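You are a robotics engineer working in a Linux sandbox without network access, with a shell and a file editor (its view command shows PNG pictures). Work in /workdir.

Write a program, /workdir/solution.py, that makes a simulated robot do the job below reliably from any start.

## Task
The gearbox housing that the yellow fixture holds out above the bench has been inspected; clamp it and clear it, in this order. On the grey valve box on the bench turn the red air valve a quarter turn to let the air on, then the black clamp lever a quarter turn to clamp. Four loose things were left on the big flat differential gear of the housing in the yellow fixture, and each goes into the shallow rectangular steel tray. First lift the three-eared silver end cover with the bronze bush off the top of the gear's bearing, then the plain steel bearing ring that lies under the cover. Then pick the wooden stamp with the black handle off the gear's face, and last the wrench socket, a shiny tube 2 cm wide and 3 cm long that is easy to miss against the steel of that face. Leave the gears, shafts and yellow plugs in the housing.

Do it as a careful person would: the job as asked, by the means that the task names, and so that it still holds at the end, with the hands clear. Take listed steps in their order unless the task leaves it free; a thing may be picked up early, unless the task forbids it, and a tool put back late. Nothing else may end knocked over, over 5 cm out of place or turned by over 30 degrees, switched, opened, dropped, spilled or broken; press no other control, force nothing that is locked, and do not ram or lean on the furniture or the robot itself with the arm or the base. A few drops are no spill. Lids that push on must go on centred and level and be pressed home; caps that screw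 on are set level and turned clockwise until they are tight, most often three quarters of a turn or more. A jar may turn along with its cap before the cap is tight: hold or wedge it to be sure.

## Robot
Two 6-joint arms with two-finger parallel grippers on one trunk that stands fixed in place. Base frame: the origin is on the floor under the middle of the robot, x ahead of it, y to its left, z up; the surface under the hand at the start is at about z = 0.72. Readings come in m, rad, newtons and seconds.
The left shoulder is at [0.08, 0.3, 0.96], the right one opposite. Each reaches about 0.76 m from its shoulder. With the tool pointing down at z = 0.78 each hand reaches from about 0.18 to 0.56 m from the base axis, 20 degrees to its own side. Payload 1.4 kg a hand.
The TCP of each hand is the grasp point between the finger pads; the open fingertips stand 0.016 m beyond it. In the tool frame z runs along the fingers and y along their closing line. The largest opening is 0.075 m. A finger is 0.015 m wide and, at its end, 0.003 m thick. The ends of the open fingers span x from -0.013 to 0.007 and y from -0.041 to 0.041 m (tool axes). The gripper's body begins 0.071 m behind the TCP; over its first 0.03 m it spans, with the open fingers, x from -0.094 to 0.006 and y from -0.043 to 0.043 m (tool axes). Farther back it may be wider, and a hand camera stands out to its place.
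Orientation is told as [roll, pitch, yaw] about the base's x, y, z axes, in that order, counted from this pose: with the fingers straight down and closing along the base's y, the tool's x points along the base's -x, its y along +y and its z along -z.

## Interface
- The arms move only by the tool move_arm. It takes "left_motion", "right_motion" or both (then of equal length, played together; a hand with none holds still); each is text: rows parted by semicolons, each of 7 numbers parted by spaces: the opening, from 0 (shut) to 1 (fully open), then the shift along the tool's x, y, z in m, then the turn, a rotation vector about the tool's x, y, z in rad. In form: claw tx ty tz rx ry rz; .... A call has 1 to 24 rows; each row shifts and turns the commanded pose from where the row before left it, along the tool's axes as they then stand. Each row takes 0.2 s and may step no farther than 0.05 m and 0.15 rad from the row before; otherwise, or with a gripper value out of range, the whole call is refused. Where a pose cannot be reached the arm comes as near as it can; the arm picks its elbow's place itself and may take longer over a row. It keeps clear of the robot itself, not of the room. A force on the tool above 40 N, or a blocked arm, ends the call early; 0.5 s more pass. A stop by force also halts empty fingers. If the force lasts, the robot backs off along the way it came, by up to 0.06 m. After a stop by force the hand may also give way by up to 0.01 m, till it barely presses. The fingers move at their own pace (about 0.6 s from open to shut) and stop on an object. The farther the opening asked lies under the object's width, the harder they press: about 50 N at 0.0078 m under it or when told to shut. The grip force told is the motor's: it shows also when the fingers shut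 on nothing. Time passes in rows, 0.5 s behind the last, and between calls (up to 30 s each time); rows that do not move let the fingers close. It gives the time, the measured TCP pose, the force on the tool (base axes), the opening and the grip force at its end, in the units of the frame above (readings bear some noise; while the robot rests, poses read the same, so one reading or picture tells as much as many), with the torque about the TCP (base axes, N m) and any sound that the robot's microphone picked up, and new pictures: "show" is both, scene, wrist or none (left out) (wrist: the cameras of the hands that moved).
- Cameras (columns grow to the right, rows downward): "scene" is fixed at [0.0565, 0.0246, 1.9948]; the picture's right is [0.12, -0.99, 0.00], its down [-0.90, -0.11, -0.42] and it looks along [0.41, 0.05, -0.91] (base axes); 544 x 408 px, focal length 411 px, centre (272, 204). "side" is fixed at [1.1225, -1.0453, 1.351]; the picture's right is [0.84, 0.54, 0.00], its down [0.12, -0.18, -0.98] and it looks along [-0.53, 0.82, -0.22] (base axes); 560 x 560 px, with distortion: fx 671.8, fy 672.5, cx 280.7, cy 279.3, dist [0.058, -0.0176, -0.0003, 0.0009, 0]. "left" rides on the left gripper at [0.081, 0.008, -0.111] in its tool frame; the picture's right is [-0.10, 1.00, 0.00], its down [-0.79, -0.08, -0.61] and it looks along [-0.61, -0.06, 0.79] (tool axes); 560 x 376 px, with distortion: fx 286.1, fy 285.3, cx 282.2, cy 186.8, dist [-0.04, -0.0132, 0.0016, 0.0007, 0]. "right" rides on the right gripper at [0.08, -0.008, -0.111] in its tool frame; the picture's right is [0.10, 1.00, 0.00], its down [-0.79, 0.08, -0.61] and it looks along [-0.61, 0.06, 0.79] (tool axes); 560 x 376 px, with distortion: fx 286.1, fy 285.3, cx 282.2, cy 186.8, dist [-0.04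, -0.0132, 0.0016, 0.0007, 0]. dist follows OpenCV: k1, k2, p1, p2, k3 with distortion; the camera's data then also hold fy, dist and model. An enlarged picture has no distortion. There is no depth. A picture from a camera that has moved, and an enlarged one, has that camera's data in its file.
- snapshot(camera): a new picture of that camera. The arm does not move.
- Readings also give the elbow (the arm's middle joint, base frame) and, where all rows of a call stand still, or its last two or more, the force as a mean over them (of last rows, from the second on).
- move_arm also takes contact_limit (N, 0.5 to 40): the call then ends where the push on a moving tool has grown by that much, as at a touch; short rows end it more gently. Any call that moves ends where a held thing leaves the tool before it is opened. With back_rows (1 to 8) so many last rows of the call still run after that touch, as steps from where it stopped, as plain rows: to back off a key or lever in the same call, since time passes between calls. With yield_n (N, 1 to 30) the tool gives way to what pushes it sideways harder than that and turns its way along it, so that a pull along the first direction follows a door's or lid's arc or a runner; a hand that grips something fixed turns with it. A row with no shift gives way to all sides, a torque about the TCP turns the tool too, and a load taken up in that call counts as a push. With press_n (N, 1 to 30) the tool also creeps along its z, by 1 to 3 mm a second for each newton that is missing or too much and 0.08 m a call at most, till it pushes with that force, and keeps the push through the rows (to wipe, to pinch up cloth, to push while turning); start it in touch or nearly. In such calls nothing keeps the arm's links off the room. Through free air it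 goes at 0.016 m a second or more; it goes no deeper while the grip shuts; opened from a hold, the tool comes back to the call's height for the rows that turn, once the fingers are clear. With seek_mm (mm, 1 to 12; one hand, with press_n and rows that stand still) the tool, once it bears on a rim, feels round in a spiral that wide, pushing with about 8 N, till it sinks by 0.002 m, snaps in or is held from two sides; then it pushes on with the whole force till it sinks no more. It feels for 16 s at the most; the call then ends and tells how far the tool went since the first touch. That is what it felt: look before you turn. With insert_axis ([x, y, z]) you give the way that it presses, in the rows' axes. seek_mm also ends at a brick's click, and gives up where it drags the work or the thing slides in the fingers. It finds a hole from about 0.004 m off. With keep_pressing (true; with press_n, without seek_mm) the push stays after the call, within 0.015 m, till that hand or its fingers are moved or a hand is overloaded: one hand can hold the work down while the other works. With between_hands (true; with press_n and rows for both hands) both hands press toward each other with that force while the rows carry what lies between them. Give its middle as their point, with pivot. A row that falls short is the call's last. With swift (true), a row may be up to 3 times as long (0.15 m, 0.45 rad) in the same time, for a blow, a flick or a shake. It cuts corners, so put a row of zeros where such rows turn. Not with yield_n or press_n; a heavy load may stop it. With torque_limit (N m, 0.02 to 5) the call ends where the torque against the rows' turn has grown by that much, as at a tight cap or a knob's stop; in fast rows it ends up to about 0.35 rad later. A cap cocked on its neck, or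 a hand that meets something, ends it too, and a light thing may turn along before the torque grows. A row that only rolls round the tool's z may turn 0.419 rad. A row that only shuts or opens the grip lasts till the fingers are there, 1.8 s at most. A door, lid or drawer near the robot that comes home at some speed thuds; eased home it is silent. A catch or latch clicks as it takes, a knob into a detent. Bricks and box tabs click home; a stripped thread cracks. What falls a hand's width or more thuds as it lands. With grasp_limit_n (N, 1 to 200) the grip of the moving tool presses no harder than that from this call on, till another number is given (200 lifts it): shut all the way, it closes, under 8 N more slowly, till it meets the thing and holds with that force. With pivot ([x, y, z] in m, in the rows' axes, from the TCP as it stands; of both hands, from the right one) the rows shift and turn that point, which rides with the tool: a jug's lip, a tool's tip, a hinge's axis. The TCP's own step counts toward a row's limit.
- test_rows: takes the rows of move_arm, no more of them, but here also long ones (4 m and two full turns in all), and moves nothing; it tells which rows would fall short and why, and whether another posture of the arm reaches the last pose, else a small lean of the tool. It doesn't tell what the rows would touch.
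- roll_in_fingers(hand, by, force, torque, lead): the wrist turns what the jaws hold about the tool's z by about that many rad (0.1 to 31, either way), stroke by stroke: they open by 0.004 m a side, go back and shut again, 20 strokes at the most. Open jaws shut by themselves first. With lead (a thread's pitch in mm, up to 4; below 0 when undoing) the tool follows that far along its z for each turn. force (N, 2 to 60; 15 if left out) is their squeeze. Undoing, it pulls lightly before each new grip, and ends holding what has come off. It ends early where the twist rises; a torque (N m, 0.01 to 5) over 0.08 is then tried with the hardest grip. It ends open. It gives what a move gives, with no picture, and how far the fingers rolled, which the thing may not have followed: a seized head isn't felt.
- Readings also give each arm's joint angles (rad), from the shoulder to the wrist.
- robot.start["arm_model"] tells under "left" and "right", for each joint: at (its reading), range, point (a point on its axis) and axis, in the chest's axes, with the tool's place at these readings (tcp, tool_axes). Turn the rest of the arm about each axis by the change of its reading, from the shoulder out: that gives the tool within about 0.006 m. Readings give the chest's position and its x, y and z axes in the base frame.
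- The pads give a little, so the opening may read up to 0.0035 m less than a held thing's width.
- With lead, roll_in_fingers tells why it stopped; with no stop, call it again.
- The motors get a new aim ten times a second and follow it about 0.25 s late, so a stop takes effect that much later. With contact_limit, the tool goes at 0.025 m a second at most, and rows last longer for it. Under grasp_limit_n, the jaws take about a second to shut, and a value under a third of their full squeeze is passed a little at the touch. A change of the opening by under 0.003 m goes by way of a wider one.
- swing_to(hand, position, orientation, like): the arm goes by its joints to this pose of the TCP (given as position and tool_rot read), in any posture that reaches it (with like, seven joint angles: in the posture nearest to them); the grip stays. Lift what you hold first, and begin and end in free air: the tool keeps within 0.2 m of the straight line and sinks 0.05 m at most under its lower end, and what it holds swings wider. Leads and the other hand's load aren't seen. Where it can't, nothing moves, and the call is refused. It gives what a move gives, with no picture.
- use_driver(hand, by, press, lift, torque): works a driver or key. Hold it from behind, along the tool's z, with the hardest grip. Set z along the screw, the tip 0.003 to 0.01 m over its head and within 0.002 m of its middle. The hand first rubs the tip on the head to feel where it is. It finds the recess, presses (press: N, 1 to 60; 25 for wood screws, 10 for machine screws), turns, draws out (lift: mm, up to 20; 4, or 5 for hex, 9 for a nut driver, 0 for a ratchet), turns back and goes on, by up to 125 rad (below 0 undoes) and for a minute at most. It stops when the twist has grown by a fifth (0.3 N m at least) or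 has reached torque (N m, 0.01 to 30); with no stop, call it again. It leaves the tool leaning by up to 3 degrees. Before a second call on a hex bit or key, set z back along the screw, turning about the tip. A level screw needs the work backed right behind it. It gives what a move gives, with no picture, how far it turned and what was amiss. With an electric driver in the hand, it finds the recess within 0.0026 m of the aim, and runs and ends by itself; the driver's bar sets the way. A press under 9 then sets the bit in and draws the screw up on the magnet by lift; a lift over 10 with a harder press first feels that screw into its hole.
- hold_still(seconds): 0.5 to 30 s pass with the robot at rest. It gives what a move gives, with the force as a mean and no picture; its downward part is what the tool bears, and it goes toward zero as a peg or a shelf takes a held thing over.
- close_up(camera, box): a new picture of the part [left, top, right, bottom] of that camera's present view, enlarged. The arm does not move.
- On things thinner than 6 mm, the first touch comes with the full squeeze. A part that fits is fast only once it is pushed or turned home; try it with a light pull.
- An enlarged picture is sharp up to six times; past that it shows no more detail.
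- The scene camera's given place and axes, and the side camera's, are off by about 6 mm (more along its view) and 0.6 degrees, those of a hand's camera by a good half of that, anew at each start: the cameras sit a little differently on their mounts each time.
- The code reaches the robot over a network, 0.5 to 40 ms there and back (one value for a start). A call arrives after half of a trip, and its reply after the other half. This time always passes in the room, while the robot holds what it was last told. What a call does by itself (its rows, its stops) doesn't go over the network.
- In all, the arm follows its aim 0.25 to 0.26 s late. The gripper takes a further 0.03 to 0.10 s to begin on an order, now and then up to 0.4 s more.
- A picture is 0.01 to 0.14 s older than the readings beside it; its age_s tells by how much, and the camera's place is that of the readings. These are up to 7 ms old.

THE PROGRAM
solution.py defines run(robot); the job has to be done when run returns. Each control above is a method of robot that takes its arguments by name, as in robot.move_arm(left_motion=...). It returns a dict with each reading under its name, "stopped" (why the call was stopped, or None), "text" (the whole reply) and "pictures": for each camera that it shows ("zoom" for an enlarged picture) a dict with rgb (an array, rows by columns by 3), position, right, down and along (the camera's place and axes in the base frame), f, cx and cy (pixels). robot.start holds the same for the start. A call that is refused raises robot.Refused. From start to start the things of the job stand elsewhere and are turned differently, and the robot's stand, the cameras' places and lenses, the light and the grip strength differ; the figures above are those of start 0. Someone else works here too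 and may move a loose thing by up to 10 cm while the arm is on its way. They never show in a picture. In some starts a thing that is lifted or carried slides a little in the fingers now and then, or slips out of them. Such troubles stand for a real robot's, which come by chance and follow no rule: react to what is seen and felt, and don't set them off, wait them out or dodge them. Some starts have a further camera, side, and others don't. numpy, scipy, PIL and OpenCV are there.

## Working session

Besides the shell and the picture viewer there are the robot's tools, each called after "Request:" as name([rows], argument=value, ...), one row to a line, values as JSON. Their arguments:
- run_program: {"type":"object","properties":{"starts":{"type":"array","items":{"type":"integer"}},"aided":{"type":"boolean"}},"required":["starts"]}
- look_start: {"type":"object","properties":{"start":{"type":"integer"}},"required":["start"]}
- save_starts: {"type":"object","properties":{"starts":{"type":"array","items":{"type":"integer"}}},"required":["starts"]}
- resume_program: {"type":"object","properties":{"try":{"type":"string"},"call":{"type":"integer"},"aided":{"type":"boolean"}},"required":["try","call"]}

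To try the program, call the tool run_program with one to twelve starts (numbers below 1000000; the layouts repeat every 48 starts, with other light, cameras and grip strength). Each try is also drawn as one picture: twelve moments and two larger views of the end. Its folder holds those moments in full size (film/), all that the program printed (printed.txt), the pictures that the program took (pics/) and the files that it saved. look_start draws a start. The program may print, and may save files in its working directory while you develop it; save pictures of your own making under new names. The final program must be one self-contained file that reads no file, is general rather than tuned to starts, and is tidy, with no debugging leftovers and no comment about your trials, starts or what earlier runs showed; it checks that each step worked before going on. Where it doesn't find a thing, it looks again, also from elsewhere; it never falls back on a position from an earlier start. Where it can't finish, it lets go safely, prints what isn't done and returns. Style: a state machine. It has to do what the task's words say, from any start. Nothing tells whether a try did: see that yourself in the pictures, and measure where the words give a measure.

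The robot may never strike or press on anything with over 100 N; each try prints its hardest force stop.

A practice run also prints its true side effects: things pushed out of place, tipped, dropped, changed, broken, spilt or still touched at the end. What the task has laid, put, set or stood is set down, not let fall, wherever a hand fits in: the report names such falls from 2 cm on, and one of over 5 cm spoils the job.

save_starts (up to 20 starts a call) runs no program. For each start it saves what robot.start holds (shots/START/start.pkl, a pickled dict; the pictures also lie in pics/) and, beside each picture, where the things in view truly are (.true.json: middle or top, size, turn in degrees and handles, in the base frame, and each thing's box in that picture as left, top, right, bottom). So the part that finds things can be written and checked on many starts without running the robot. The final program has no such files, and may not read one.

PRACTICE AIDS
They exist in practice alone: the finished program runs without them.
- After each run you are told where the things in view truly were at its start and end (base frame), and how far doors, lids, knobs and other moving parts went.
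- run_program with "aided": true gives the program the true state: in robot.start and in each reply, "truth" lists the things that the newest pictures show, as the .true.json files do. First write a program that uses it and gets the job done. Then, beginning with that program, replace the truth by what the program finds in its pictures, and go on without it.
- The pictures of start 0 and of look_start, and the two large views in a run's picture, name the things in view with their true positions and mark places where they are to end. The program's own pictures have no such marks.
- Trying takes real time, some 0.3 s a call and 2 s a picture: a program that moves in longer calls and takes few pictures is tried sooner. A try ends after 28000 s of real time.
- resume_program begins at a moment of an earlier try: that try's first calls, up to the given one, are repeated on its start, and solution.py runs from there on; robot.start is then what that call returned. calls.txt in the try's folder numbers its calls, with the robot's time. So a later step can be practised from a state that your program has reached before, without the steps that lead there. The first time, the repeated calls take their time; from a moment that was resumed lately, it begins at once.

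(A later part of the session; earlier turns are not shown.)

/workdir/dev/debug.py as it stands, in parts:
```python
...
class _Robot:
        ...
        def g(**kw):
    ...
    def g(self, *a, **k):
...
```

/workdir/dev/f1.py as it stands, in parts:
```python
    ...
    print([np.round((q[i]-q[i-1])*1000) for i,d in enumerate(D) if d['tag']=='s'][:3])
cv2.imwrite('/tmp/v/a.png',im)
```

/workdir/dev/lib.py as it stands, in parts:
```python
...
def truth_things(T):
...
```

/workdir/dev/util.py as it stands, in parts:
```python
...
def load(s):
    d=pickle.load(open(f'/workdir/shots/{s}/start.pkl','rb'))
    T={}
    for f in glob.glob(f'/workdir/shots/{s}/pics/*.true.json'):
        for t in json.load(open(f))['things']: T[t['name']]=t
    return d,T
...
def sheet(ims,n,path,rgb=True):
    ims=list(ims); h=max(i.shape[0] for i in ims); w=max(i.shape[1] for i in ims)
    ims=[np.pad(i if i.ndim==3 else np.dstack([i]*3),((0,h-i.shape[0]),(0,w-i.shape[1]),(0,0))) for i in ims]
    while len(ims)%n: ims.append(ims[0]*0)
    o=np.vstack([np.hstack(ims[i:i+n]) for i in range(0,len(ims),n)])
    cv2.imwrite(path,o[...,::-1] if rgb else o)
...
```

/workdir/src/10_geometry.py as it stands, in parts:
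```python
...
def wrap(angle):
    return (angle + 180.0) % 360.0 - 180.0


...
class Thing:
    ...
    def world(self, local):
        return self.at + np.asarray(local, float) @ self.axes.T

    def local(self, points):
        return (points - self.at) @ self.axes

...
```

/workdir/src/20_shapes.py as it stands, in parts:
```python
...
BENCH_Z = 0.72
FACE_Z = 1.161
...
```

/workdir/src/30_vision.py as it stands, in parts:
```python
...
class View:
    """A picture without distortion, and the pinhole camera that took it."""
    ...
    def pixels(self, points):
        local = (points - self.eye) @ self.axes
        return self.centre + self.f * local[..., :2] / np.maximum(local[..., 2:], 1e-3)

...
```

```bash
cd /workdir; cat src/50_job*
```

```text
# ---------------------------------------------------------------- the job

class Lever(NamedTuple):
    name: str
    sense: int   # 1 if it is turned anticlockwise, -1 if clockwise
    stop: float  # where it points when turned, in degrees from the valve box's x axis


LEVERS = [Lever('red air valve', 1, 0), Lever('black clamp lever', -1, -90)]
SLOPE = 0.4  # of the way down to a part on the gear


class Part:
    """A loose thing to be cleared, and how to hold it: all lengths in metres."""

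    def __init__(self, name, shape, tips, opening, widths, radius, corner):
        self.name, self.shape = name, shape
        self.tips = tips        # height of the fingertips above its foot
        self.opening = opening  # of the jaws as they come in
        self.widths = widths    # least and most between the jaws when they hold it
        self.radius = radius    # of the room it needs in the tray
        self.corner = corner    # of the tray that it goes to
        self.thing = None       # where it stands now
        self.missed = []        # headings from which the hand did not get it
        self.done = False


class Grip(NamedTuple):
    part: Part
    pose: Pose
    beyond: float  # how far the fingertips reach beyond the part's axis
    merit: float


def tips_at(point, heading, dip, beyond):
    """The pose with the fingertips at the height of a point, and so far beyond it."""
    axes = attitude(heading, dip)
    return Pose(point + level(heading) * beyond - axes @ FINGERTIP, axes)


def way_to(pose):
    """Places of the TCP as it comes down to a grip."""
    return np.array([pose.moved(back, back * SLOPE).at for back in (0, 0.012, 0.024, 0.04, 0.06)])


class Job:
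    """A state machine: each state does one step, checks it, and returns the next state."""

    def __init__(self, robot):
        self.robot = robot
        self.hands = [Hand(robot, 'left'), Hand(robot, 'right')]
        self.scene = View(robot.start['pictures']['scene'])
        self.cover = Part('end cover', COVER, 0.019, 0.045, (0.025, 0.033), 0.047, (1, 1))
        self.ring = Part('bearing ring', RING, -0.003, 0.075, (0.063, 0.071), 0.035, (-1, -1))
        self.stamp = Part('stamp', STAMP, 0.041, 0.050, (0.010, 0.028), 0.028, (1, -1))
        self.socket = Part('socket', SOCKET, 0.011, 0.042, (0.016, 0.025), 0.012, (-1, 1))
        self.parts = [self.cover, self.ring, self.stamp, self.socket]
        self.turned = []
        self.gear = self.box = self.tray = self.levers = None
        self.hand = self.turner = self.picker = self.grip = self.slide = self.corners = None

    # ---- looking

    def overview(self):
        self.scene = View(self.robot.snapshot(camera='scene')['pictures']['scene'])
        return self.scene

    def close_up(self, point, radius):
        half = radius * self.scene.f / np.linalg.norm(point - self.scene.eye) * self.scene.size / self.scene.size[1]
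        corner = np.clip(self.scene.pixels(point) - half, 0, self.scene.size - 2 * half)
        box = [int(value) for value in (*corner, *(corner + 2 * half))]
        return View(self.robot.close_up(camera='scene', box=box)['pictures']['zoom'])

    def find_box(self):
        found = []
        for blob in blobs(self.scene, 'red', BENCH_Z + BOX_HEIGHT + 0.025):
            box = Thing(VALVE_BOX, blob - UP * 0.025)
            things = [box, Thing(lever('red'), box.at, -90), Thing(lever('black'), box.world(BLACK_PIVOT))]
            found.append(seek([self.scene], things, 0.035, 100, samples=5000))
        things, fit = max(found, key=lambda pair: pair[1].edges, default=(None, None))
        if not found or fit.edges < 0.3:
            raise Trouble('the valve box is not in sight')
        (self.box, *self.levers), _ = seek([self.close_up(things[0].world([0.02, -0.09, 0]), 0.16)], things, 0.008, 8)

    def find_gear(self):
        at = np.array([0.6, 0.0, FACE_Z])
        things = [Thing(GEAR, at), Thing(RING, at + UP * SEAT), Thing(COVER, at + UP * (SEAT + 0.016))]
        (gear, ring, cover), fit = seek([self.scene], things, (0.3, 0.6), samples=40000)
        if fit.edges < 0.2:
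            raise Trouble('the gear is not in sight')
        view = self.close_up(gear.at, 0.17)
        (gear, self.ring.thing, self.cover.thing), _ = seek([view], [gear, ring, cover], 0.006, samples=1000)
        (housing,), _ = seek([view], [Thing(HOUSING, gear.at, self.box.yaw)], 0.002, 10, [gear], 1000)
        self.gear = Thing(GEAR + HOUSING, gear.at, housing.yaw)

    def find_tray(self):
        """Near where it was seen last, or else anywhere on the bench."""
        searches = [(self.tray, 0.12, 20000)] if self.tray else []
        for guess, reach, samples in searches + [(Thing(TRAY, [0.42, 0, BENCH_Z]), (0.3, 0.6), 100000)]:
            (tray,), fit = seek([self.scene], [guess], reach, 90, samples=samples)
            if fit.edges > 0.3:
                return self.move_tray(tray)
        raise Trouble('the tray is not in sight')

    def move_tray(self, tray):
        """What lies in the tray has gone along with it."""
        if self.tray:
            tray.yaw = self.tray.yaw + wrap(2 * (tray.yaw - self.tray.yaw)) / 2
            for part in self.parts:
                if part.done:
                    part.thing = Thing(part.shape, tray.world(self.tray.local(part.thing.at)),
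                                       part.thing.yaw + tray.yaw - self.tray.yaw)
        self.tray = tray

    def on_gear(self, *but):
        return [self.gear] + [p.thing for p in self.parts if p.thing and not p.done and p not in but]

    def find_on_gear(self, part, view):
        """Whether a close-up shows the part on the gear: where it was last, or else anywhere on the face."""
        others = self.on_gear(part, self.socket)
        if part is self.socket:
            at, clearness = odd_spot(view, self.gear, others[1:])
            part.thing = Thing(SOCKET, at)
            return clearness > 1.2

        def on_face(points):
            return np.abs(np.linalg.norm(points - self.gear.at, axis=1) - 0.078) < 0.016

        guess = part.thing
        for _ in range(2):
            if guess:
                (thing,), fit = seek([view], [guess], 0.008, 15 * (part is self.stamp), others)
                if fit.edges > 0.36:
                    part.thing = thing
                    return True
            if part is self.stamp:
                (guess,), _ = seek([view], [Thing(STAMP, self.gear.at)], 0.094, 90, samples=200000, allowed=on_face)
        return False

    # ---- ways

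    def part(self):
        return next((part for part in self.parts if not part.done), None)

    def before_gear(self, z):
        """A pose in the free column of air between the robot and the housing."""
        heading = self.picker.heading_to(self.gear.at)
        at = self.gear.at - level(heading) * np.interp(z, [1.15, 1.27], [0.26, 0.23])
        dip = np.interp(z, [0.93, 1.27], [60, 30])
        return self.picker.steepest(np.r_[at[:2], z], heading, dip + np.array([0, -4, 6, -8, 12, -12, -16]))

    def above_tray(self):
        """A pose clear of the trunk from which the hand's camera takes in as much of the tray as it can."""
        hand, rim, poses = self.picker, self.tray.world(TRAY[0].loops[1]), []
        for back, swing, dip in itertools.product((0.1, 0.06, 0.02, -0.04, -0.08), range(-60, 61, 20), range(46, 89, 6)):
            heading = hand.heading_to(self.tray.at) + swing
            pose = Pose(self.tray.at - level(heading) * back + UP * 0.16, attitude(heading, dip))
            share = hand.camera.placed(pose.outward(hand.mount)).shows(rim, 15).mean()
            poses.append((share - 0.003 * abs(swing) - 0.004 * abs(dip - 70), pose))
        for _, pose in sorted(poses, key=lambda pair: -pair[0]):
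            if hand.clearance(*pose, FULL_OPENING, [TRUNK]) > 0.025 and hand.reaches(pose):
                return pose
        raise Trouble('the tray is out of reach')

    def hovering(self, pose, back):
        """Drawn back from a grip, at a height where the fingers pass over everything on the gear."""
        return pose.moved(back, FACE_Z + 0.1 - pose.point(FINGERTIP)[2])

    def plan_grip(self, part, ignored=None, headings=None):
        """The reachable way to hold a part that leaves the most room round the fingers and the camera."""
        hand, point = self.picker, part.thing.at + UP * part.tips
        straight, grips = hand.heading_to(point), []
        loose = [Thing(GEAR, self.gear.at)] + self.on_gear(part, ignored)[1:]
        housing = [Thing(BULGES, self.gear.at, self.gear.yaw)]
        for heading, beyond in itertools.product(headings or straight + np.arange(-54, 55, 3), (0.005, 0.008, 0.011)):
            for dip in range(0, 31, 2):
                pose = tips_at(point, heading, dip, beyond)
                angles, reached = hand.solve(pose)
                if not reached:
                    break
                room, gap = (hand.clearance(way_to(pose), pose.axes, part.opening, things).min()
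                             for things in (loose, housing))
                if room > 0.0 and gap > -0.008:
                    merit = (min(room, 0.006) + min(2.5 * gap, gap, 0.006) + beyond + 2e-4 * min(dip, 20)
                             - 0.17 * min(angles[2] - 0.7, 0) ** 2 - 5e-5 * abs(heading - straight)
                             - sum(0.005 * math.exp(-((heading - missed) / 12) ** 2) for missed in part.missed))
                    grips.append(Grip(part, pose, beyond, merit))
        return max(grips, key=lambda grip: grip.merit, default=Grip(part, None, 0.0, -1.0))

    def plan_place(self, part):
        """The reachable pose, towards the part's corner of the tray, that leaves room round the part and the hand."""
        hand, tray = self.picker, self.tray
        straight = hand.heading_to(tray.at)
        if self.corners is None:
            self.corners = np.sign(level(straight) @ spin(tray.yaw))[:2]
        laid = [other for other in self.parts if other.done]
        bounds = [Thing(TRAY_WALLS, tray.at, tray.yaw)]
        bounds += [Thing([Solid((0, 9), 1000 * other.radius)], other.thing.at) for other in laid]
        obstacles = bounds + [other.thing for other in laid] + [self.box, *self.levers]
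        spots = np.array([(x, y, TRAY_FLOOR) for x in np.arange(-0.06, 0.061, 0.006)
                          for y in np.arange(-0.08, 0.081, 0.008)])
        spots = spots[TRUNK.distance(tray.world(spots) + UP * 0.12) > 0.07]
        room = np.min([thing.distance(tray.world(spots) + UP * 0.008) for thing in bounds], axis=0) - part.radius
        merits = np.minimum(room, 0.01) + 0.06 * spots[:, :2] @ (self.corners * part.corner)
        best = np.argsort(-merits)[:30]
        plans = []
        for swing, dip in itertools.product(range(-90, 91, 15), range(28, 85, 4)):
            shift, axes = tips_at(UP * max(part.tips - 0.001, 0.002), straight + swing, dip, self.grip.beyond)
            places = tray.world(spots[best]) + shift
            gaps = np.minimum(hand.clearance(places, axes, part.opening, obstacles),
                              hand.clearance(places, axes, part.opening, [TRUNK]) - 0.008)
            bench = places[0, 2] + (axes @ hand.mount.at)[2] - 0.018 - BENCH_Z
            plans += [(merit + min(gap, bench, 0.008) - 2e-4 * dip - 5e-5 * abs(swing), Pose(at, axes))
                      for merit, gap, at in zip(merits[best], gaps, places)]
        for _, pose in sorted(plans, key=lambda plan: -plan[0])[:800]:
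            if hand.reaches(pose, pose.moved(up=0.06)):
                return pose
        raise Trouble('the tray is out of reach')

    def holding(self, part):
        return part.widths[0] < self.picker.width() < part.widths[1]

    # ---- states

    def survey(self):
        self.find_box()
        self.find_gear()
        self.find_tray()
        self.turner, self.picker = (min(self.hands, key=lambda hand: np.linalg.norm(hand.chain.shoulder - at))
                                    for at in (self.box.world(BLACK_PIVOT / 2), self.gear.at))
        return self.view_levers

    def above_levers(self):
        middle = self.box.world(BLACK_PIVOT / 2)
        heading = self.turner.heading_to(middle)
        return self.turner.steepest(middle - level(heading) * 0.08 + UP * 0.115, heading, (62, 58, 54, 50, 46, 42))

    def view_levers(self):
        """See how far the lever that is next has been turned."""
        hand = self.hand = self.turner
        hand.site = 'levers'
        hand.claw = 0.0
        hand.travel(self.above_levers(), lead=0.0)
        view = hand.register([self.box])
        index = len(self.turned)
        home = Thing(self.levers[index].shape, self.levers[index].at, self.box.yaw + LEVERS[index].stop)
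        (self.levers[index],), fit = seek([view], [home], 0.0, 95)
        if fit.tint < 0.3:
            raise Trouble('the %s is not in sight' % LEVERS[index].name)
        if abs(wrap(self.levers[index].yaw - home.yaw)) > 3:
            return self.turn_lever
        self.turned.append(LEVERS[index])
        return self.turn_lever if len(self.turned) < len(LEVERS) else self.leave_levers

    def turn_lever(self):
        """Push the next lever round to its stop with the shut fingers."""
        hand, handle, (_, sense, stop) = self.turner, self.levers[len(self.turned)], LEVERS[len(self.turned)]
        home = Thing(handle.shape, handle.at, self.box.yaw + stop)
        heading = hand.heading_to(handle.at)
        axes = hand.steepest(handle.at + level(heading) * 0.05 + UP * 0.05, heading, (66, 62, 58, 54, 50, 46)).axes
        angles = handle.yaw + sense * np.arange(-60, sense * wrap(home.yaw - handle.yaw) + 10, 2)
        arc = np.array([handle.at + level(angle) * 0.046 + UP * 0.009 - axes[:, 2] * 0.013 for angle in angles])
        first = max(np.argmax(hand.clearance(arc, axes, 0.0, [handle]) < 0.010) - 1, 0)
        last = first + np.argmax(hand.clearance(arc[first:], axes, 0.0, [home]) < 0.0) + 3
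        self.stroke([Pose(at, axes) for at in arc[first:last + 1]])
        return self.view_levers

    def stroke(self, way):
        """Push along a way until its end, a firm stop, or a lever that snaps free; then rise."""
        hand, places = self.turner, np.array([pose.at for pose in way])
        hand.travel(way[0].moved(up=0.065))
        hand.creep(way[0].moved(up=0.04))
        hand.creep(way[0])
        for _ in range(30):
            gaps = np.linalg.norm((places - hand.pose().at)[:, :2], axis=1)
            left = len(way) - 1 - gaps.argmin()
            if left == 0 or gaps.min() > 0.010 or hand.lag() > (0.028 if left < 12 else 0.088):
                break
            hand.creep(way[min(gaps.argmin() + 6, len(way) - 1)], lead=0.09)
        hand.creep(hand.pose(), lead=0.0)
        hand.travel(hand.pose().moved(up=0.06), lead=0.0)

    def leave_levers(self):
        hand = self.turner
        heading = hand.outward * 50
        hand.site = None
        hand.claw = 1.0
        if hand is not self.picker:
            hand.travel(Pose(hand.chain.shoulder + level(heading) * 0.3 + UP * 0.02, attitude(heading, 80)))
        return self.view_gear

    def view_gear(self):
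        """Rise before the housing and find the parts that are still on the gear."""
        hand = self.hand = self.picker
        part = self.part()
        low = [self.before_gear(z) for z in (0.95, 1.1) if hand.pose().at[2] < z + 0.03]
        hand.site = 'gear'
        hand.claw = part.opening / FULL_OPENING
        hand.travel(*low, self.before_gear(1.27))
        self.overview()
        above = self.close_up(self.gear.at, 0.13)
        for other in (self.ring, self.stamp, self.socket) if self.cover.done else (self.cover, self.stamp):
            if not other.done and not self.find_on_gear(other, above) and other is part:
                raise Trouble('the %s is not on the gear' % part.name)
        self.register_gear()
        poses = [self.hovering(tips_at(part.thing.at, hand.heading_to(part.thing.at), dip, 0.0), 0.09)
                 for dip in (20, 16, 12, 8, 4)]
        hand.travel(next((pose for pose in poses if hand.reaches(pose.moved(back=-0.02))), poses[-1]))
        self.register_gear()
        return self.choose_grip

    def register_gear(self):
        return self.picker.register(self.on_gear(self.socket), self.on_gear(self.cover, self.ring, self.stamp)[1:])

    def choose_grip(self):
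        """Decide how to hold the next part, or how to slide the stamp along the gear first if it is in the way."""
        part, stamp = self.part(), self.stamp
        self.grip, self.slide = self.plan_grip(part), None
        if part in (self.cover, self.ring) and self.grip.merit < 0.014:
            free = self.plan_grip(part, stamp)
            if free.merit > self.grip.merit + 0.003:
                for angle in sorted(range(-60, 61, 4), key=abs):
                    at = Pose(stamp.thing.at, np.eye(3)).swung(self.gear.at, angle).at
                    slid = Thing(STAMP, at, stamp.thing.yaw + angle)
                    if self.picker.clearance(way_to(free.pose), free.pose.axes, part.opening, [slid]).min() > 0.012:
                        self.grip, self.slide = self.plan_grip(stamp), angle
                        break
        if self.grip.pose is None:
            raise Trouble('there is no room to take the %s' % self.grip.part.name)
        return self.approach

    def approach(self):
        """Come near in stages, with the camera above the housing's rim, and look at each."""
        hand, part = self.picker, self.grip.part
        hand.claw = part.opening / FULL_OPENING
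        hand.travel(self.hovering(self.grip.pose, 0.08))
        for back in (0.055, 0.034):
            pose = self.grip.pose.moved(back, back * SLOPE)
            hand.follow([pose.moved(up=max(FACE_Z + 0.004 - pose.point(hand.mount.at)[2], 0))], back / 4)
            view = self.register_gear()
            if part is not self.socket and seek([view], [part.thing], 0.002, 0, self.on_gear(part), 500)[1].edges < 0.17:
                raise Trouble('the %s is not where it was' % part.name)
            grip = self.plan_grip(part, headings=[bearing(pose.axes[:, 2]) + swing for swing in (-2, 0, 2)])
            self.grip = self.grip if grip.pose is None else grip
        return self.close_in

    def close_in(self):
        """Slide the open fingers round the part, a little high, lower them, and shut them."""
        hand, (part, goal, beyond, _) = self.picker, self.grip
        ahead, high = level(bearing(goal.axes[:, 2])), goal.tipped(1.3)
        hand.creep(high.moved(0.018, 0.005))
        hand.aim(high.moved(0.018, 0.005).at)
        for _ in range(3):
            if (high.at - hand.pose().at) @ ahead > 0.003:
                hand.creep(high)
        hand.aim(goal.at)
        miss = hand.pose().at - goal.at
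        if beyond + miss @ ahead > 0.0015 and np.linalg.norm(np.cross(miss, ahead)) < 0.007:
            hand.open_to(0.0)
            if self.holding(part):
                return self.slide_aside if self.slide else self.lift
        part.missed.append(bearing(ahead))
        raise Trouble('the fingers did not get the %s' % part.name)

    def slide_aside(self):
        hand, stamp = self.picker, self.stamp
        way = [hand.pose().swung(self.gear.at, angle) for angle in np.linspace(0, self.slide, 5)[1:]]
        for pose in way:
            hand.creep(pose)
        hand.aim(way[-1].at)
        hand.open_to(stamp.opening)
        hand.creep(way[-1].moved(0.05, 0.03))
        at = Pose(stamp.thing.at, np.eye(3)).swung(self.gear.at, self.slide).at
        stamp.thing = Thing(STAMP, at, stamp.thing.yaw + self.slide)
        return self.view_gear

    def lift(self):
        """The joints give way under the load, so it takes some goes until the part is free."""
        hand = self.picker
        hand.laden = True
        start = hand.pose()
        for _ in range(3):
            if hand.pose().at[2] < start.at[2] + 0.012:
                hand.creep(start.moved(0.007, 0.022), lead=0.045)
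        hand.travel(start.moved(0.06, 0.05), start.moved(0.11, 0.07), self.before_gear(1.27))
        return self.carry

    def carry(self):
        hand, part = self.picker, self.part()
        hand.site = 'tray'
        hand.travel(self.before_gear(1.1), self.before_gear(0.95))
        self.overview()
        self.find_tray()
        hand.travel(self.above_tray())
        hand.register([self.tray, self.box, *self.levers])
        if not self.holding(part):
            raise Trouble('the %s has left the fingers' % part.name)
        return self.lay_down

    def lay_down(self):
        """Lower the part until its edge is down, then let it swing flat in a light grip."""
        hand, part = self.picker, self.part()
        place = self.plan_place(part)
        edge = part.radius * math.sin(math.radians(abs(dip_of(place.axes) - dip_of(self.grip.pose.axes))))
        hand.travel(place.moved(up=0.08))
        hand.register([self.tray, self.box, *self.levers])
        hand.creep(place.moved(up=0.06))
        hand.creep(place.moved(up=edge + 0.028))
        hand.creep(place.moved(up=edge))
        hand.creep(place, lead=0.0, grasp_limit_n=6)
        hand.laden = False
        hand.open_to(part.opening, grasp_limit_n=200)
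        hand.creep(place.moved(back=0.01, up=0.035), lead=0.0)
        hand.travel(place.moved(back=0.03, up=0.09), self.above_tray())
        middle = place.moved(back=self.grip.beyond).point(FINGERTIP)
        turned = bearing(place.axes[:, 2]) - bearing(self.grip.pose.axes[:, 2])
        guess = Thing(part.shape, np.r_[middle[:2], BENCH_Z + TRAY_FLOOR], part.thing.yaw + turned)
        view = hand.register([self.tray, self.box, *self.levers])
        (part.thing,), fit = seek([view], [guess], 0.03, 30 * (part is self.stamp))
        part.done = True
        return self.view_gear if self.part() else self.withdraw

    def withdraw(self):
        self.picker.site = None
        self.picker.claw = 1.0
        self.picker.travel(self.before_gear(0.95))

    def recover(self):
        """Back out of whatever the hand was at, and take the job up from what is left of it."""
        hand = self.hand
        if self.picker is None:
            return self.survey
        if hand.site == 'gear' and np.linalg.norm((hand.pose().at - self.gear.at)[:2]) < 0.15:
            if not self.holding(self.part()):
                hand.open_to(self.grip.part.opening)
            hand.creep(hand.pose().moved(0.02, 0.012), hand.pose().moved(0.08, 0.045), lead=0.0)
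        elif hand.pose().at[2] < 0.85:
            hand.creep(hand.pose().moved(up=0.07), lead=0.0)
        if len(self.turned) < len(LEVERS):
            return self.view_levers
        hand.laden = self.part() and self.holding(self.part())
        return self.carry if hand.laden else self.view_gear

    def run(self):
        state, visits = self.survey, collections.Counter()
        while state:
            step = state.__name__, len(self.turned), self.part()
            visits[step] += 1
            if visits[step] > 6:
                break
            try:
                state = state()
            except (Trouble, self.robot.Refused) as trouble:
                print('Setback: %s.' % trouble)
                state = self.recover
        for left in [*LEVERS[len(self.turned):], *(part for part in self.parts if not part.done)]:
            print('Not done: the %s.' % left.name)


def run(robot):
    Job(robot).run()
```

```bash
cd /workdir; cat dev/debug.py; cat dev/lib.py; cat dev/r1.py; cat dev/ed.py; ls dev exp runs | head -120; cat exp/hook_data.py; diff <(cat /tmp/src_v5/30_vision.py) src/30_vision.py | head -5
```

```text
# ================================================================ development logging
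import time as _time, traceback as _tb
np.set_printoptions(suppress=True, linewidth=220, precision=1)
_S = {'n': 0, 'truth': {}, 't0': _time.time(), 'job': None, 'sim': 0}
_NAMES = {id(COVER): 'bearing end cover', id(RING): 'bearing outer ring', id(STAMP): 'inspection stamp', id(SOCKET): 'socket', id(TRAY): 'steel drip tray'}

def _log(*a):
    with open('log.txt', 'a') as f: print('[%5.1f]' % _S['sim'], *a, file=f)
    if a[0] in ('  SOUND',) or a[0].startswith('END'): print('[%5.1f]' % _S['sim'], *[str(x)[:150] for x in a])

def _save(view, things, tag, others=()):
    _S['n'] += 1
    s = 2 if view.size[0] == 560 else 1.5
    im = cv2.resize(view.rgb, None, fx=s, fy=s, interpolation=cv2.INTER_CUBIC)
    for u, v in np.rint((view.pixels(Sketch(view, things, others, 0, 3000).pairs[:, 0]) + .5) * s - .5).astype(int):
        im[v, max(u - 1, 0):u + 1] = (255, 0, 0)
    if view.size[0] == 560: im = im[::-1, ::-1].copy()
    cv2.putText(im, '%d %s' % (_S['n'], tag), (6, im.shape[0] - 8), 0, 0.7, (255, 255, 0), 2)
    cv2.imwrite('d%03d.jpg' % _S['n'], im[..., ::-1])
    return _S['n']

_fit = Fit.__init__
def _f(self, *a, **k):
    _fit(self, *a, **k); _S['fit'] = self
Fit.__init__ = _f

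_seek = seek
def seek(views, things, *a, **k):
    out, fit = _seek(views, things, *a, **k)
    name = _NAMES.get(id(things[0].shape), 'other%d' % len(things[0].shape))
    n = [_save(v, out, name) for v in views if v.size[0] == 560 or v.f > 600]
    _log('  seek', name, n, 'at', out[0].at[:2] * 1000, 'yaw %.0f' % out[0].yaw, 'moved', (out[0].at - things[0].at)[:2] * 1000, 'e %.2f t %.2f' % (fit.edges, fit.tint))
    return out, fit

import pickle as _pk
_look = Hand.look
def _l(self):
    v = _look(self); _S['look'] = v; return v
Hand.look = _l
_odd = odd_spot
def odd_spot(*a):
    out = _odd(*a); _log('  odd_spot', out[0] * 1000, '%.2f' % out[1]); return out
_reg = Hand.register
def _err(h):
    p, r = h.pose(), h.reading()
    return (p.at - r.at) * 1000, np.degrees(rotvec(r.axes.T @ p.axes))
def _r(self, things, *a, **k):
    prior = copy.deepcopy(self.beliefs[self.site]); view = None
    try:
        view = _reg(self, things, *a, **k)
    finally:
        f = _S['fit']; v = f.sketches[0].view; v = v.placed(f.undone(Pose(v.eye, v.axes)))
        n = _save(v, things, 'reg %s %.2f' % (self.site, f.edges))
        now = _err(self); post = self.beliefs[self.site]; self.beliefs[self.site] = prior; old = _err(self); self.beliefs[self.site] = post
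        _log('  register', self.site, n, 'e %.2f' % f.edges, 'off', now[0], now[1], 'change', now[0] - old[0], now[1] - old[1], 'q', np.degrees(post.error[:6]), post.error[6:] * 1000)
        names = {id(globals()[k]): k for k in ('COVER', 'RING', 'STAMP', 'SOCKET', 'TRAY', 'VALVE_BOX')}
        _pk.dump(dict(n=n, site=self.site, side=self.side, jpg=cv2.imencode('.png', v.rgb)[1], f=v.f, centre=v.centre, eye=v.eye, axes=v.axes, mount=tuple(self.mount), laden=bool(self.laden),
                      reply={k: x for k, x in self.reply.items() if k.startswith(self.side)}, e=f.edges, truth=_S.get('raw'),
                      things=[(names.get(id(t.shape), 'gear' if len(t.shape) > 9 else t.shape[0].tint), t.at, t.yaw) for t in things]), open('look%03d.pkl' % n, 'wb'))
    return view
Hand.register = _r

_follow = Hand.follow
def _s(self, goals, pace, *a, **k):
    _follow(self, goals, pace, *a, **k)
    _log('  move', goals[-1].at * 1000, 'dip %.0f' % dip_of(goals[-1].axes), 'miss', (goals[-1].at - self.pose().at) * 1000, 'lag', (self.command.at - self.reading().at) * 1000, 'w %.1f' % (self.width() * 1000), 'elbow', self.reply[self.side + '_joint angles'][3])
Hand.follow = _s

_aim = Hand.aim
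def _a(self, point):
    t, b = _S['sim'], point - self.pose().at; _aim(self, point)
    _log('  aim', point * 1000, 'from', b * 1000, 'to', (point - self.pose().at) * 1000, 'dip %.1f' % dip_of(self.pose().axes), 'F', self.force())
Hand.aim = _a
Hand.force = lambda self: np.array(self.reply[self.side + '_contact_force'])

_send = Hand.send
def _se(self, rows, **k):
    try: return _send(self, rows, **k)
    finally:
        _S['sim'] = self.reply['time_s']; _S.setdefault('trace', []).append(0)
        if 'heard:' in self.reply['text']: _log('  heard', re.search('heard:.*', self.reply['text'])[0])
        if self.reply['stopped']: _log('  STOP', self.reply['stopped'])
        if 'out of reach' in self.reply['text']: _log('  STOP', re.search('out of reach.*', self.reply['text'])[0][40:])
        _r = self.reading()
        with open('moves.txt', 'a') as f: print('[%5.1f]' % _S['sim'], self.side, len(rows), 'cmd', self.command.at * 1000, 'read-cmd', (_r.at - self.command.at) * 1000, np.degrees(rotvec(_r.axes @ self.command.axes.T)), 'F', self.force(), 'w %.1f' % (self.width() * 1000), np.round(self.reply[self.side + '_joint angles'], 2).tolist(), repr([l for l in self.reply['text'].split('\n') if not l.startswith(('left_', 'right_', 'chest', 'time_s', 'left joints', 'right joints'))]), file=f)
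        if not np.any(rows): _log('  jaws', self.claw, self.width(), 'F', self.force())
Hand.send = _se

class _Robot:
    def __init__(self, r): self._r = r
    def __getattr__(self, k):
        f = getattr(self._r, k)
        if k not in ('snapshot', 'close_up'): return f
        def g(**kw):
            out = f(**kw)
            _S['raw'] = out.get('truth')
            for t in out.get('truth') or []:
                if t['name'] in list(_NAMES.values()) + ['red air valve', 'black clamp lever']:
                    c = np.array(t['centre']); old = _S['truth'].get(t['name'])
                    if old is None or np.linalg.norm(c - old) > 0.0015:
                        _log('    TRUTH', t['name'], c * 1000, t.get('yaw'), t.get('foot_top_z')); _S['truth'][t['name']] = c
            return out
        return g

def _wrap(name):
    f = getattr(Job, name)
    def g(self, *a, **k):
        if not name.startswith('plan'): _log('STATE', name, getattr(self.part(), 'name', ''), 'real %.0f' % (_time.time() - _S['t0']))
        try: out = f(self, *a, **k)
        except Trouble as e:
            _log('TROUBLE', e); raise
        if name == 'plan_place':
            obs = [Thing(TRAY_WALLS, self.tray.at, self.tray.yaw), self.box, TRUNK] + [p.thing for p in self.parts if p.done]
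            _log('  ' + name, out.at * 1000, 'heading %.0f dip %.0f' % (bearing(out.axes[:, 2]), dip_of(out.axes)), 'gap %.1f' % (1000 * self.picker.clearance(out.at, out.axes, a[0].opening, obs)), 'local', self.tray.local(out.at) * 1000)
        if name == 'plan_grip' and out.pose is None: _log('  plan_grip none')
        elif name == 'plan_grip':
            p = out.pose; cl = lambda th: 1000 * self.picker.clearance(p.at, p.axes, a[0].opening, th)
            _log('  plan_grip', a[0].name, len(a), p.at * 1000, 'heading %.0f dip %.0f beyond %.0f merit %.1f' % (bearing(p.axes[:, 2]), dip_of(p.axes), out.beyond * 1000, out.merit * 1000), 'room %.1f gap %.1f' % (cl([Thing(GEAR, self.gear.at)] + self.on_gear(*a)[1:]), cl([Thing(BULGES, self.gear.at, self.gear.yaw)])), 'q', np.round(self.picker.solve(p)[0], 2).tolist())
        return out
    g.__name__ = name
    setattr(Job, name, g)
_STATES = 'survey view_levers turn_lever leave_levers view_gear choose_grip approach close_in slide_aside lift carry lay_down check_laid withdraw recover search fetch give_up inspect let_go view_bench pick_up'.split()
for _n, _m in list(vars(Job).items()):
    if _n.startswith('plan') or _n in _STATES: _wrap(_n)

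_run = run
def run(robot):
    try: _run(_Robot(robot))
    except Trouble: pass
    except Exception: print(_tb.format_exc()[-500:]); _log(_tb.format_exc())
    _log('END real %.0f' % (_time.time() - _S['t0']))
import glob as _g
for _f in sorted(_g.glob('/workdir/src/*.py')): exec(compile(open(_f).read(),_f,'exec'))
from util import load,loadpic,sheet
import glob,time,pickle,json
np.set_printoptions(suppress=True,linewidth=200,precision=4)
def draw(view,pairs,s=1,flip=False,col=(255,0,0),im=None,txt=None):
    if im is None: im=cv2.resize(view.rgb,None,fx=s,fy=s,interpolation=cv2.INTER_CUBIC) if s!=1 else view.rgb.copy()
    if pairs is not None and len(pairs):
      for u,v in np.rint((view.pixels(pairs[:,0])+0.5)*s-0.5).astype(int):
        if 0<=u<im.shape[1] and 0<=v<im.shape[0]: im[v,u]=col; im[v,max(u-1,0)]=col
    if flip: im=im[::-1,::-1].copy()
    if txt: cv2.putText(im,txt,(4,16),0,0.5,(255,255,0),1,cv2.LINE_AA)
    return im
def truth_things(T):
    g=np.array(T['bearing outer ring']['centre']); yaw=T['bearing outer ring']['yaw']+90
    gear=Thing(GEAR+HOUSING,[g[0],g[1],FACE_Z],yaw)
    foot=lambda n:[*T[n]['centre'][:2],T[n]['foot_top_z'][0]]
    return dict(gear=gear,ring=Thing(RING,foot('bearing outer ring')),cover=Thing(COVER,foot('bearing end cover')),
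      stamp=Thing(STAMP,foot('inspection stamp'),T['inspection stamp']['yaw']),socket=Thing(SOCKET,foot('socket')),
      tray=Thing(TRAY,foot('steel drip tray'),T['steel drip tray']['yaw']),box=Thing(VALVE_BOX,T['red air valve']['pivot'],yaw),
      red=Thing(lever('red'),T['red air valve']['pivot'],yaw-90),black=Thing(lever('black'),T['black clamp lever']['pivot'],yaw))

def show(view,things,s=1,flip=False,txt=None,others=()):
    return draw(view,Sketch(view,things,others,0,3000).pairs,s,flip,txt=txt)

SH={'COVER':COVER,'RING':RING,'STAMP':STAMP,'SOCKET':SOCKET,'TRAY':TRAY,'VALVE_BOX':VALVE_BOX,'gear':GEAR+HOUSING,'red':lever('red'),'black':lever('black')}
def loadlook(f):
    L=pickle.load(open(f,'rb')); rgb=cv2.imdecode(L['jpg'],1)
    a=L['axes']; v=View(dict(position=L['eye'],right=a[:,0],down=a[:,1],along=a[:,2],f=L['f'],cx=L['centre'][0]+.5,cy=L['centre'][1]+.5,rgb=rgb))
    L['view']=v; L['th']=[Thing(SH[n],at,yaw) for n,at,yaw in L['things']]; L['names']=[t[0] for t in L['things']]; L['file']=f
    return L
def crop(view,things,box,s,txt=None):
    im=show(view,things,s); x0,y0,x1,y1=box; im=im[y0*s:y1*s,x0*s:x1*s][::-1,::-1].copy()
    if txt: cv2.putText(im,txt,(4,16),0,0.5,(255,255,0),1,cv2.LINE_AA)
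    return im
from lib import *
import sys
def mk(d):
    v=View.__new__(View); v.__dict__.update(d); v.maps={}; return v
SHP=dict(cover=COVER,ring=RING,stamp=STAMP,socket=SOCKET); NM=dict(cover='bearing end cover',ring='bearing outer ring',stamp='inspection stamp',socket='socket')
if __name__=='__main__':
  ims=[]
  for part in sys.argv[1].split(','):
    for f in sorted(glob.glob('/workdir/runs/039_*/drop_%s.pkl'%part)):
        d=pickle.load(open(f,'rb'))
        if 'zoom' not in d or 'start12' in f and part!='stamp': continue
        v=mk(d['zoom']); t=[t for t in d['truth'] if t['name']==NM[part]][0]
        spot=np.r_[np.array(t['centre'][:2])+[0.008,-0.008],BENCH_Z]
        t0=time.time(); th,e=recognise(v,SHP[part],spot)
        tilt=np.degrees(np.arccos(th.axes[2,2]))
        print(f.split('/')[3],part,'e %.2f'%e,'tilt %.0f (%s)'%(tilt,t['tilt']),np.round((th.foot()-t['centre'])[:2]*1000),'%.0fs'%(time.time()-t0),flush=True)
        ims.append(show(v,[th],1,txt='')[54:354,122:422].copy())
  sheet(ims,6,'/tmp/v/%s.png'%sys.argv[2])
def sub(f,a,b):
    f='/workdir/src/'+{'g':'10_geometry.py','s':'20_shapes.py','v':'30_vision.py','a':'40_arm.py','j':'50_job.py'}.get(f,f)
    s=open(f).read(); assert s.count(a)==1,(f,a,s.count(a)); open(f,'w').write(s.replace(a,b))
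def between(f,a,z,b):
    f='/workdir/src/'+{'g':'10_geometry.py','s':'20_shapes.py','v':'30_vision.py','a':'40_arm.py','j':'50_job.py'}.get(f,f)
    s=open(f).read(); assert s.count(a)==1,(f,a,s.count(a)); i=s.index(a); k=s.index(z,i+1); open(f,'w').write(s[:i]+b+s[k:])
g,s,v,a,j='gsvaj'
dev:
base.py
debug.py
e1.py
e2.py
e3.py
e4.py
e5.py
e6.py
ed.py
f1.py
f2.py
f3.py
far.py
fk.py
g1.py
g2.py
jl.py
jl2.py
jq.py
k2.py
kin.py
lib.py
r1.py
rad.py
s1.py
s2.py
sh.py
t1.py
t10.py
t2.py
t3.py
t4.py
t5.py
t6.py
t7.py
t8.py
t9.py
util.py

exp:
consts8.py
e_drop.py
e_elbow.py
e_joint.py
e_joint2.py
e_probe.py
hook_data.py

runs:
002_start1
005_start0
006_start0
007_start0
008_start0
009_start0
009_start2
009_start34
009_start6
009_start8
010_start0
010_start15
010_start34
011_start0
012_start0
013_start0
013_start15
013_start8
014_start8
015_start8
016_start8
017_start15
017_start3
017_start4
017_start8
018_start15
019_start0
019_start15
020_start0
020_start15
021_start4
022_start4
023_start4
023_start8
024_start0
024_start4
024_start8
025_start4
026_start4
027_start4
028_start4
029_start8
030_start8
031_start0
032_start19
032_start4
032_start8
033_start4
034_start19
034_start2
034_start4
035_start4
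036_start4
037_start4
038_start105
038_start107
038_start110
038_start116
038_start131
038_start51
038_start54
038_start55
038_start58
038_start61
038_start67
038_start84
039_start12
039_start18
039_start28
039_start30

# ---- experiment: let each part fall on the way and photograph it
import random as _random
def _skip(self):
    self.turned = list(LEVERS); return self.view_gear
Job.view_levers = _skip
def _drop(self):
    hand, part = self.picker, self.part()
    z = _random.choice([1.27, 1.27, 1.2, 1.1, 0.95])
    ref = self.robot.snapshot(camera='scene')
    hand.travel(*[self.before_gear(h) for h in sorted({max(z, 1.1), z}, reverse=True)])
    hand.laden = False
    hand.open_to(hand.width() + 0.006)
    self.robot.hold_still(seconds=3)
    hand.site = 'tray'
    hand.travel(*[self.before_gear(h) for h in (1.1, 1.27) if h >= z])
    now = self.robot.snapshot(camera='scene')
    t = [t for t in now['truth'] if t['name'] == _NAMES[id(part.shape)]]
    out = dict(part=part.name, z=z, before=self.scene.rgb, ref=ref['pictures']['scene'], now=now['pictures']['scene'], truth=now['truth'], reply={k: x for k, x in hand.reply.items() if k.startswith(('left', 'right'))}, gear=(self.gear.at, self.gear.yaw))
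    out['gearzoom'] = vars(self.close_up(self.gear.at, 0.13))
    print(part.name, z, [(q['centre'], q.get('tilt')) for q in t])
    if t and t[0]['centre'][2] > 0.7:
        at = np.array(t[0]['centre'])
        out['zoom'] = vars(self.close_up(at, 0.1))
        heading = hand.heading_to(at)
        pose = hand.steepest(np.r_[at[:2], BENCH_Z] - level(heading) * 0.05 + UP * 0.11, heading, (66, 60, 54, 72, 78))
        if hand.reaches(pose) and hand.clearance(*pose, 0.075, [self.gear, TRUNK]) > 0.02:
            hand.claw = 1.0
            hand.travel(self.before_gear(1.1), self.before_gear(0.95), pose)
            out['hand'] = vars(hand.look())
    _pk.dump(out, open('drop_%s.pkl' % part.name.split()[-1], 'wb'))
    part.done = True
    return self.view_gear if self.part() else None
Job.carry = _drop
42a43,50
>     def covered(self, balls):
>         """The pixels that show balls, each given by its centre and radius."""
>         mask = np.zeros(self.size[::-1], np.uint8)
>         for centre, radius in balls:
```

```bash
cd /workdir/dev; cat util.py | head -40; cat > /tmp/q.py <<'E'
from lib import *
import collections
rel=collections.defaultdict(list)
for s in range(48):
    S,T=load(s) if isinstance(load(s),tuple) else (None,None)
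    th=truth_things(T); g=th['gear']
    for n,t in T.items():
        if 'centre' in t: rel[n].append(np.r_[g.local(np.array(t['centre']))*1000, wrap((t.get('yaw') or 0)-g.yaw), np.array(t.get('size',[0,0,0]))*1000])
for n,v in rel.items():
    v=np.array(v); print('%-28s'%n[:28],len(v),np.round(np.median(v,0)),'sd',np.round(v.std(0)[:3]))
E
PYTHONPATH=. python /tmp/q.py
```

```text
import numpy as np, pickle, json, glob, cv2
def load(s):
    d=pickle.load(open(f'/workdir/shots/{s}/start.pkl','rb'))
    T={}
    for f in glob.glob(f'/workdir/shots/{s}/pics/*.true.json'):
        for t in json.load(open(f))['things']: T[t['name']]=t
    return d,T
def loadpic(path):
    c=json.load(open(path.replace('.png','.json')))
    for k in ('position','right','down','along','dist'):
        if k in c: c[k]=np.array(c[k])
    c['rgb']=cv2.imread(path)[...,::-1].copy()
    return c
def proj(c,P):
    d=np.asarray(P,float)-c['position']; z=d@c['along']; x=d@c['right']/z; y=d@c['down']/z
    if 'dist' in c:
        k1,k2,p1,p2,k3=c['dist']; r=x*x+y*y; g=1+k1*r+k2*r*r+k3*r**3
        x,y=x*g+2*p1*x*y+p2*(r+2*x*x), y*g+p1*(r+2*y*y)+2*p2*x*y
    return np.stack([c['cx']+c['f']*x,c['cy']+c.get('fy',c['f'])*y],-1)
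def rectify(c,ctr,z,half,res):
    n=int(2*half/res); g=(np.arange(n)-(n-1)/2)*res
    X=ctr[0]-g[:,None]+0*g[None]; Y=ctr[1]-g[None]+0*g[:,None]
    uv=proj(c,np.stack([X,Y,X*0+z],-1)).astype(np.float32)-0.5
    return cv2.remap(c['rgb'],uv[...,0],uv[...,1],cv2.INTER_CUBIC)
def sheet(ims,n,path,rgb=True):
    ims=list(ims); h=max(i.shape[0] for i in ims); w=max(i.shape[1] for i in ims)
    ims=[np.pad(i if i.ndim==3 else np.dstack([i]*3),((0,h-i.shape[0]),(0,w-i.shape[1]),(0,0))) for i in ims]
    while len(ims)%n: ims.append(ims[0]*0)
    o=np.vstack([np.hstack(ims[i:i+n]) for i in range(0,len(ims),n)])
    cv2.imwrite(path,o[...,::-1] if rgb else o)
def circle(c,r,z,n=72):
    a=np.linspace(0,2*np.pi,n+1); return np.stack([c[0]+r*np.cos(a),c[1]+r*np.sin(a),a*0+z],-1)
def poly(im,c,P,col=(255,0,0),s=1):
    P=np.asarray(P); ok=(P-c['position'])@c['along']>0.02
    uv=(proj(c,P)*s-0.5)*16
    for i in range(len(P)-1):
        if ok[i] and ok[i+1] and np.abs(uv[i:i+2]).max()<1e5: cv2.line(im,tuple(uv[i].astype(int)),tuple(uv[i+1].astype(int)),col,1,cv2.LINE_AA,4)
def rect(t,z,hx=.085,hy=.105):
    a=np.radians(t['yaw']); u=np.array([np.cos(a),np.sin(a),0]); v=np.array([-np.sin(a),np.cos(a),0]); c=np.array([*t['centre'][:2],z])
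    K=[c+hx*i*u+hy*j*v for i,j in ((1,1),(1,-1),(-1,-1),(-1,1),(1,1))]Traceback (most recent call last):
  File "/tmp/q.py", line 1, in <module>
    from lib import *
  File "/workdir/dev/lib.py", line 2, in <module>
    for _f in sorted(_g.glob('/workdir/src/*.py')): exec(compile(open(_f).read(),_f,'exec'))
                                                    ~~~~^^^^^^^^^^^^^^^^^^^^^^^^^^^^^^^^^^^^
  File "/workdir/src/10_geometry.py", line 8, in <module>
    import cv2
ModuleNotFoundError: No module named 'cv2'
```

View /workdir/start0/pics/000_side.png

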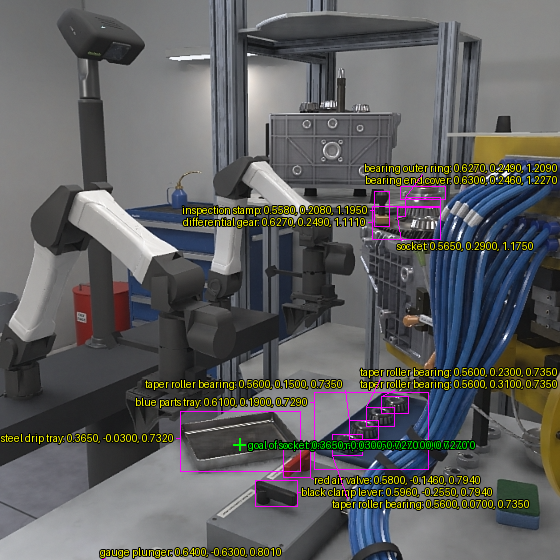

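```bash
cd /workdir/dev; echo $PYTHONPATH; export PYTHONPATH=.:$PYTHONPATH; python /tmp/q.py; cat > /tmp/q2.py <<'E'
from lib import *
from util import rectify
ims=[]
for s in (0,19,4):
    S,T=load(s); g=truth_things(T)['gear']; v=View(S['pictures']['scene'])
    n=460; res=0.0025
    X,Y=np.meshgrid(0.35-np.arange(n)*res,0.45-np.arange(n)*res,indexing='ij')
    P=g.world(np.stack([X,Y,X*0+BENCH_Z-FACE_Z],-1))
    im=cv2.remap(v.rgb,np.float32(v.pixels(P)),None,cv2.INTER_CUBIC)
    for k in np.arange(-0.8,0.5,0.1):
        i=int((0.35-k)/res); j=int((0.45-k)/res)
        cv2.putText(im,'%.1f'%k,(0,i+3),0,0.35,(255,255,0)); cv2.line(im,(28,i),(36,i),(255,255,0))
        cv2.putText(im,'%.1f'%k,(j-10,10),0,0.35,(255,255,0)); cv2.line(im,(j,12),(j,20),(255,255,0))
    ims.append(im)
sheet(ims,3,'/tmp/v/a.png')
E
python /tmp/q2.py
```

```text
red air valve                48 [ -47. -395. -367.    0.    0.    0.    0.] sd [0. 0. 0.]
black clamp lever            48 [ -31. -504. -367.    0.    0.    0.    0.] sd [0. 0. 0.]
bearing end cover            48 [  3.  -3.  66. -90.  84.  84.  20.] sd [0. 0. 0.]
steel drip tray              48 [-272. -364. -429.   -2.  170.  210.   25.] sd [25. 76.  0.]
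bearing outer ring           48 [  0.   0.  48. -90.  69.  66.  16.] sd [0. 0. 0.]
inspection stamp             48 [-69. -41.  34. -59.  50.  26.  68.] sd [0. 0. 0.]
socket                       48 [-62.  41.  14. -90.  24.  21.  28.] sd [0. 0. 0.]
taper roller bearing         48 [ -67. -179. -426.    0.   55.   55.   22.] sd [0. 0. 0.]
blue parts tray              47 [ -17.  -59. -432.  -90.  340.  200.   18.] sd [0. 0. 0.]
plugs drawer                 41 [-241. -319. -564.    0.    0.    0.    0.] sd [0. 0. 0.]
bolts drawer                 37 [-241. -819. -564.    0.    0.    0.    0.] sd [0. 0. 0.]
differential gear            45 [  0.   0. -50. -39. 189. 189. 180.] sd [0. 0. 0.]
gauge plunger                35 [  13. -879. -360.    0.    0.    0.    0.] sd [0. 0. 0.]
short-pinion output shaft    13 [  55. -114.  -79.  -22.  100.  100.  220.] sd [153. 144.  62.]
gauge power key              13 [   1. -879. -306.    0.    0.    0.    0.] sd [0. 0. 0.]
gauge lifting lever          4 [  18. -923. -303.    0.    0.    0.    0.] sd [0. 0. 0.]
gearbox housing              1 [-457.  489.  133.  -67.  414.  358.  197.] sd [0. 0. 0.]
input shaft                  1 [-409.  412.  196.  -16.   68.   68.  306.] sd [0. 0. 0.]
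```

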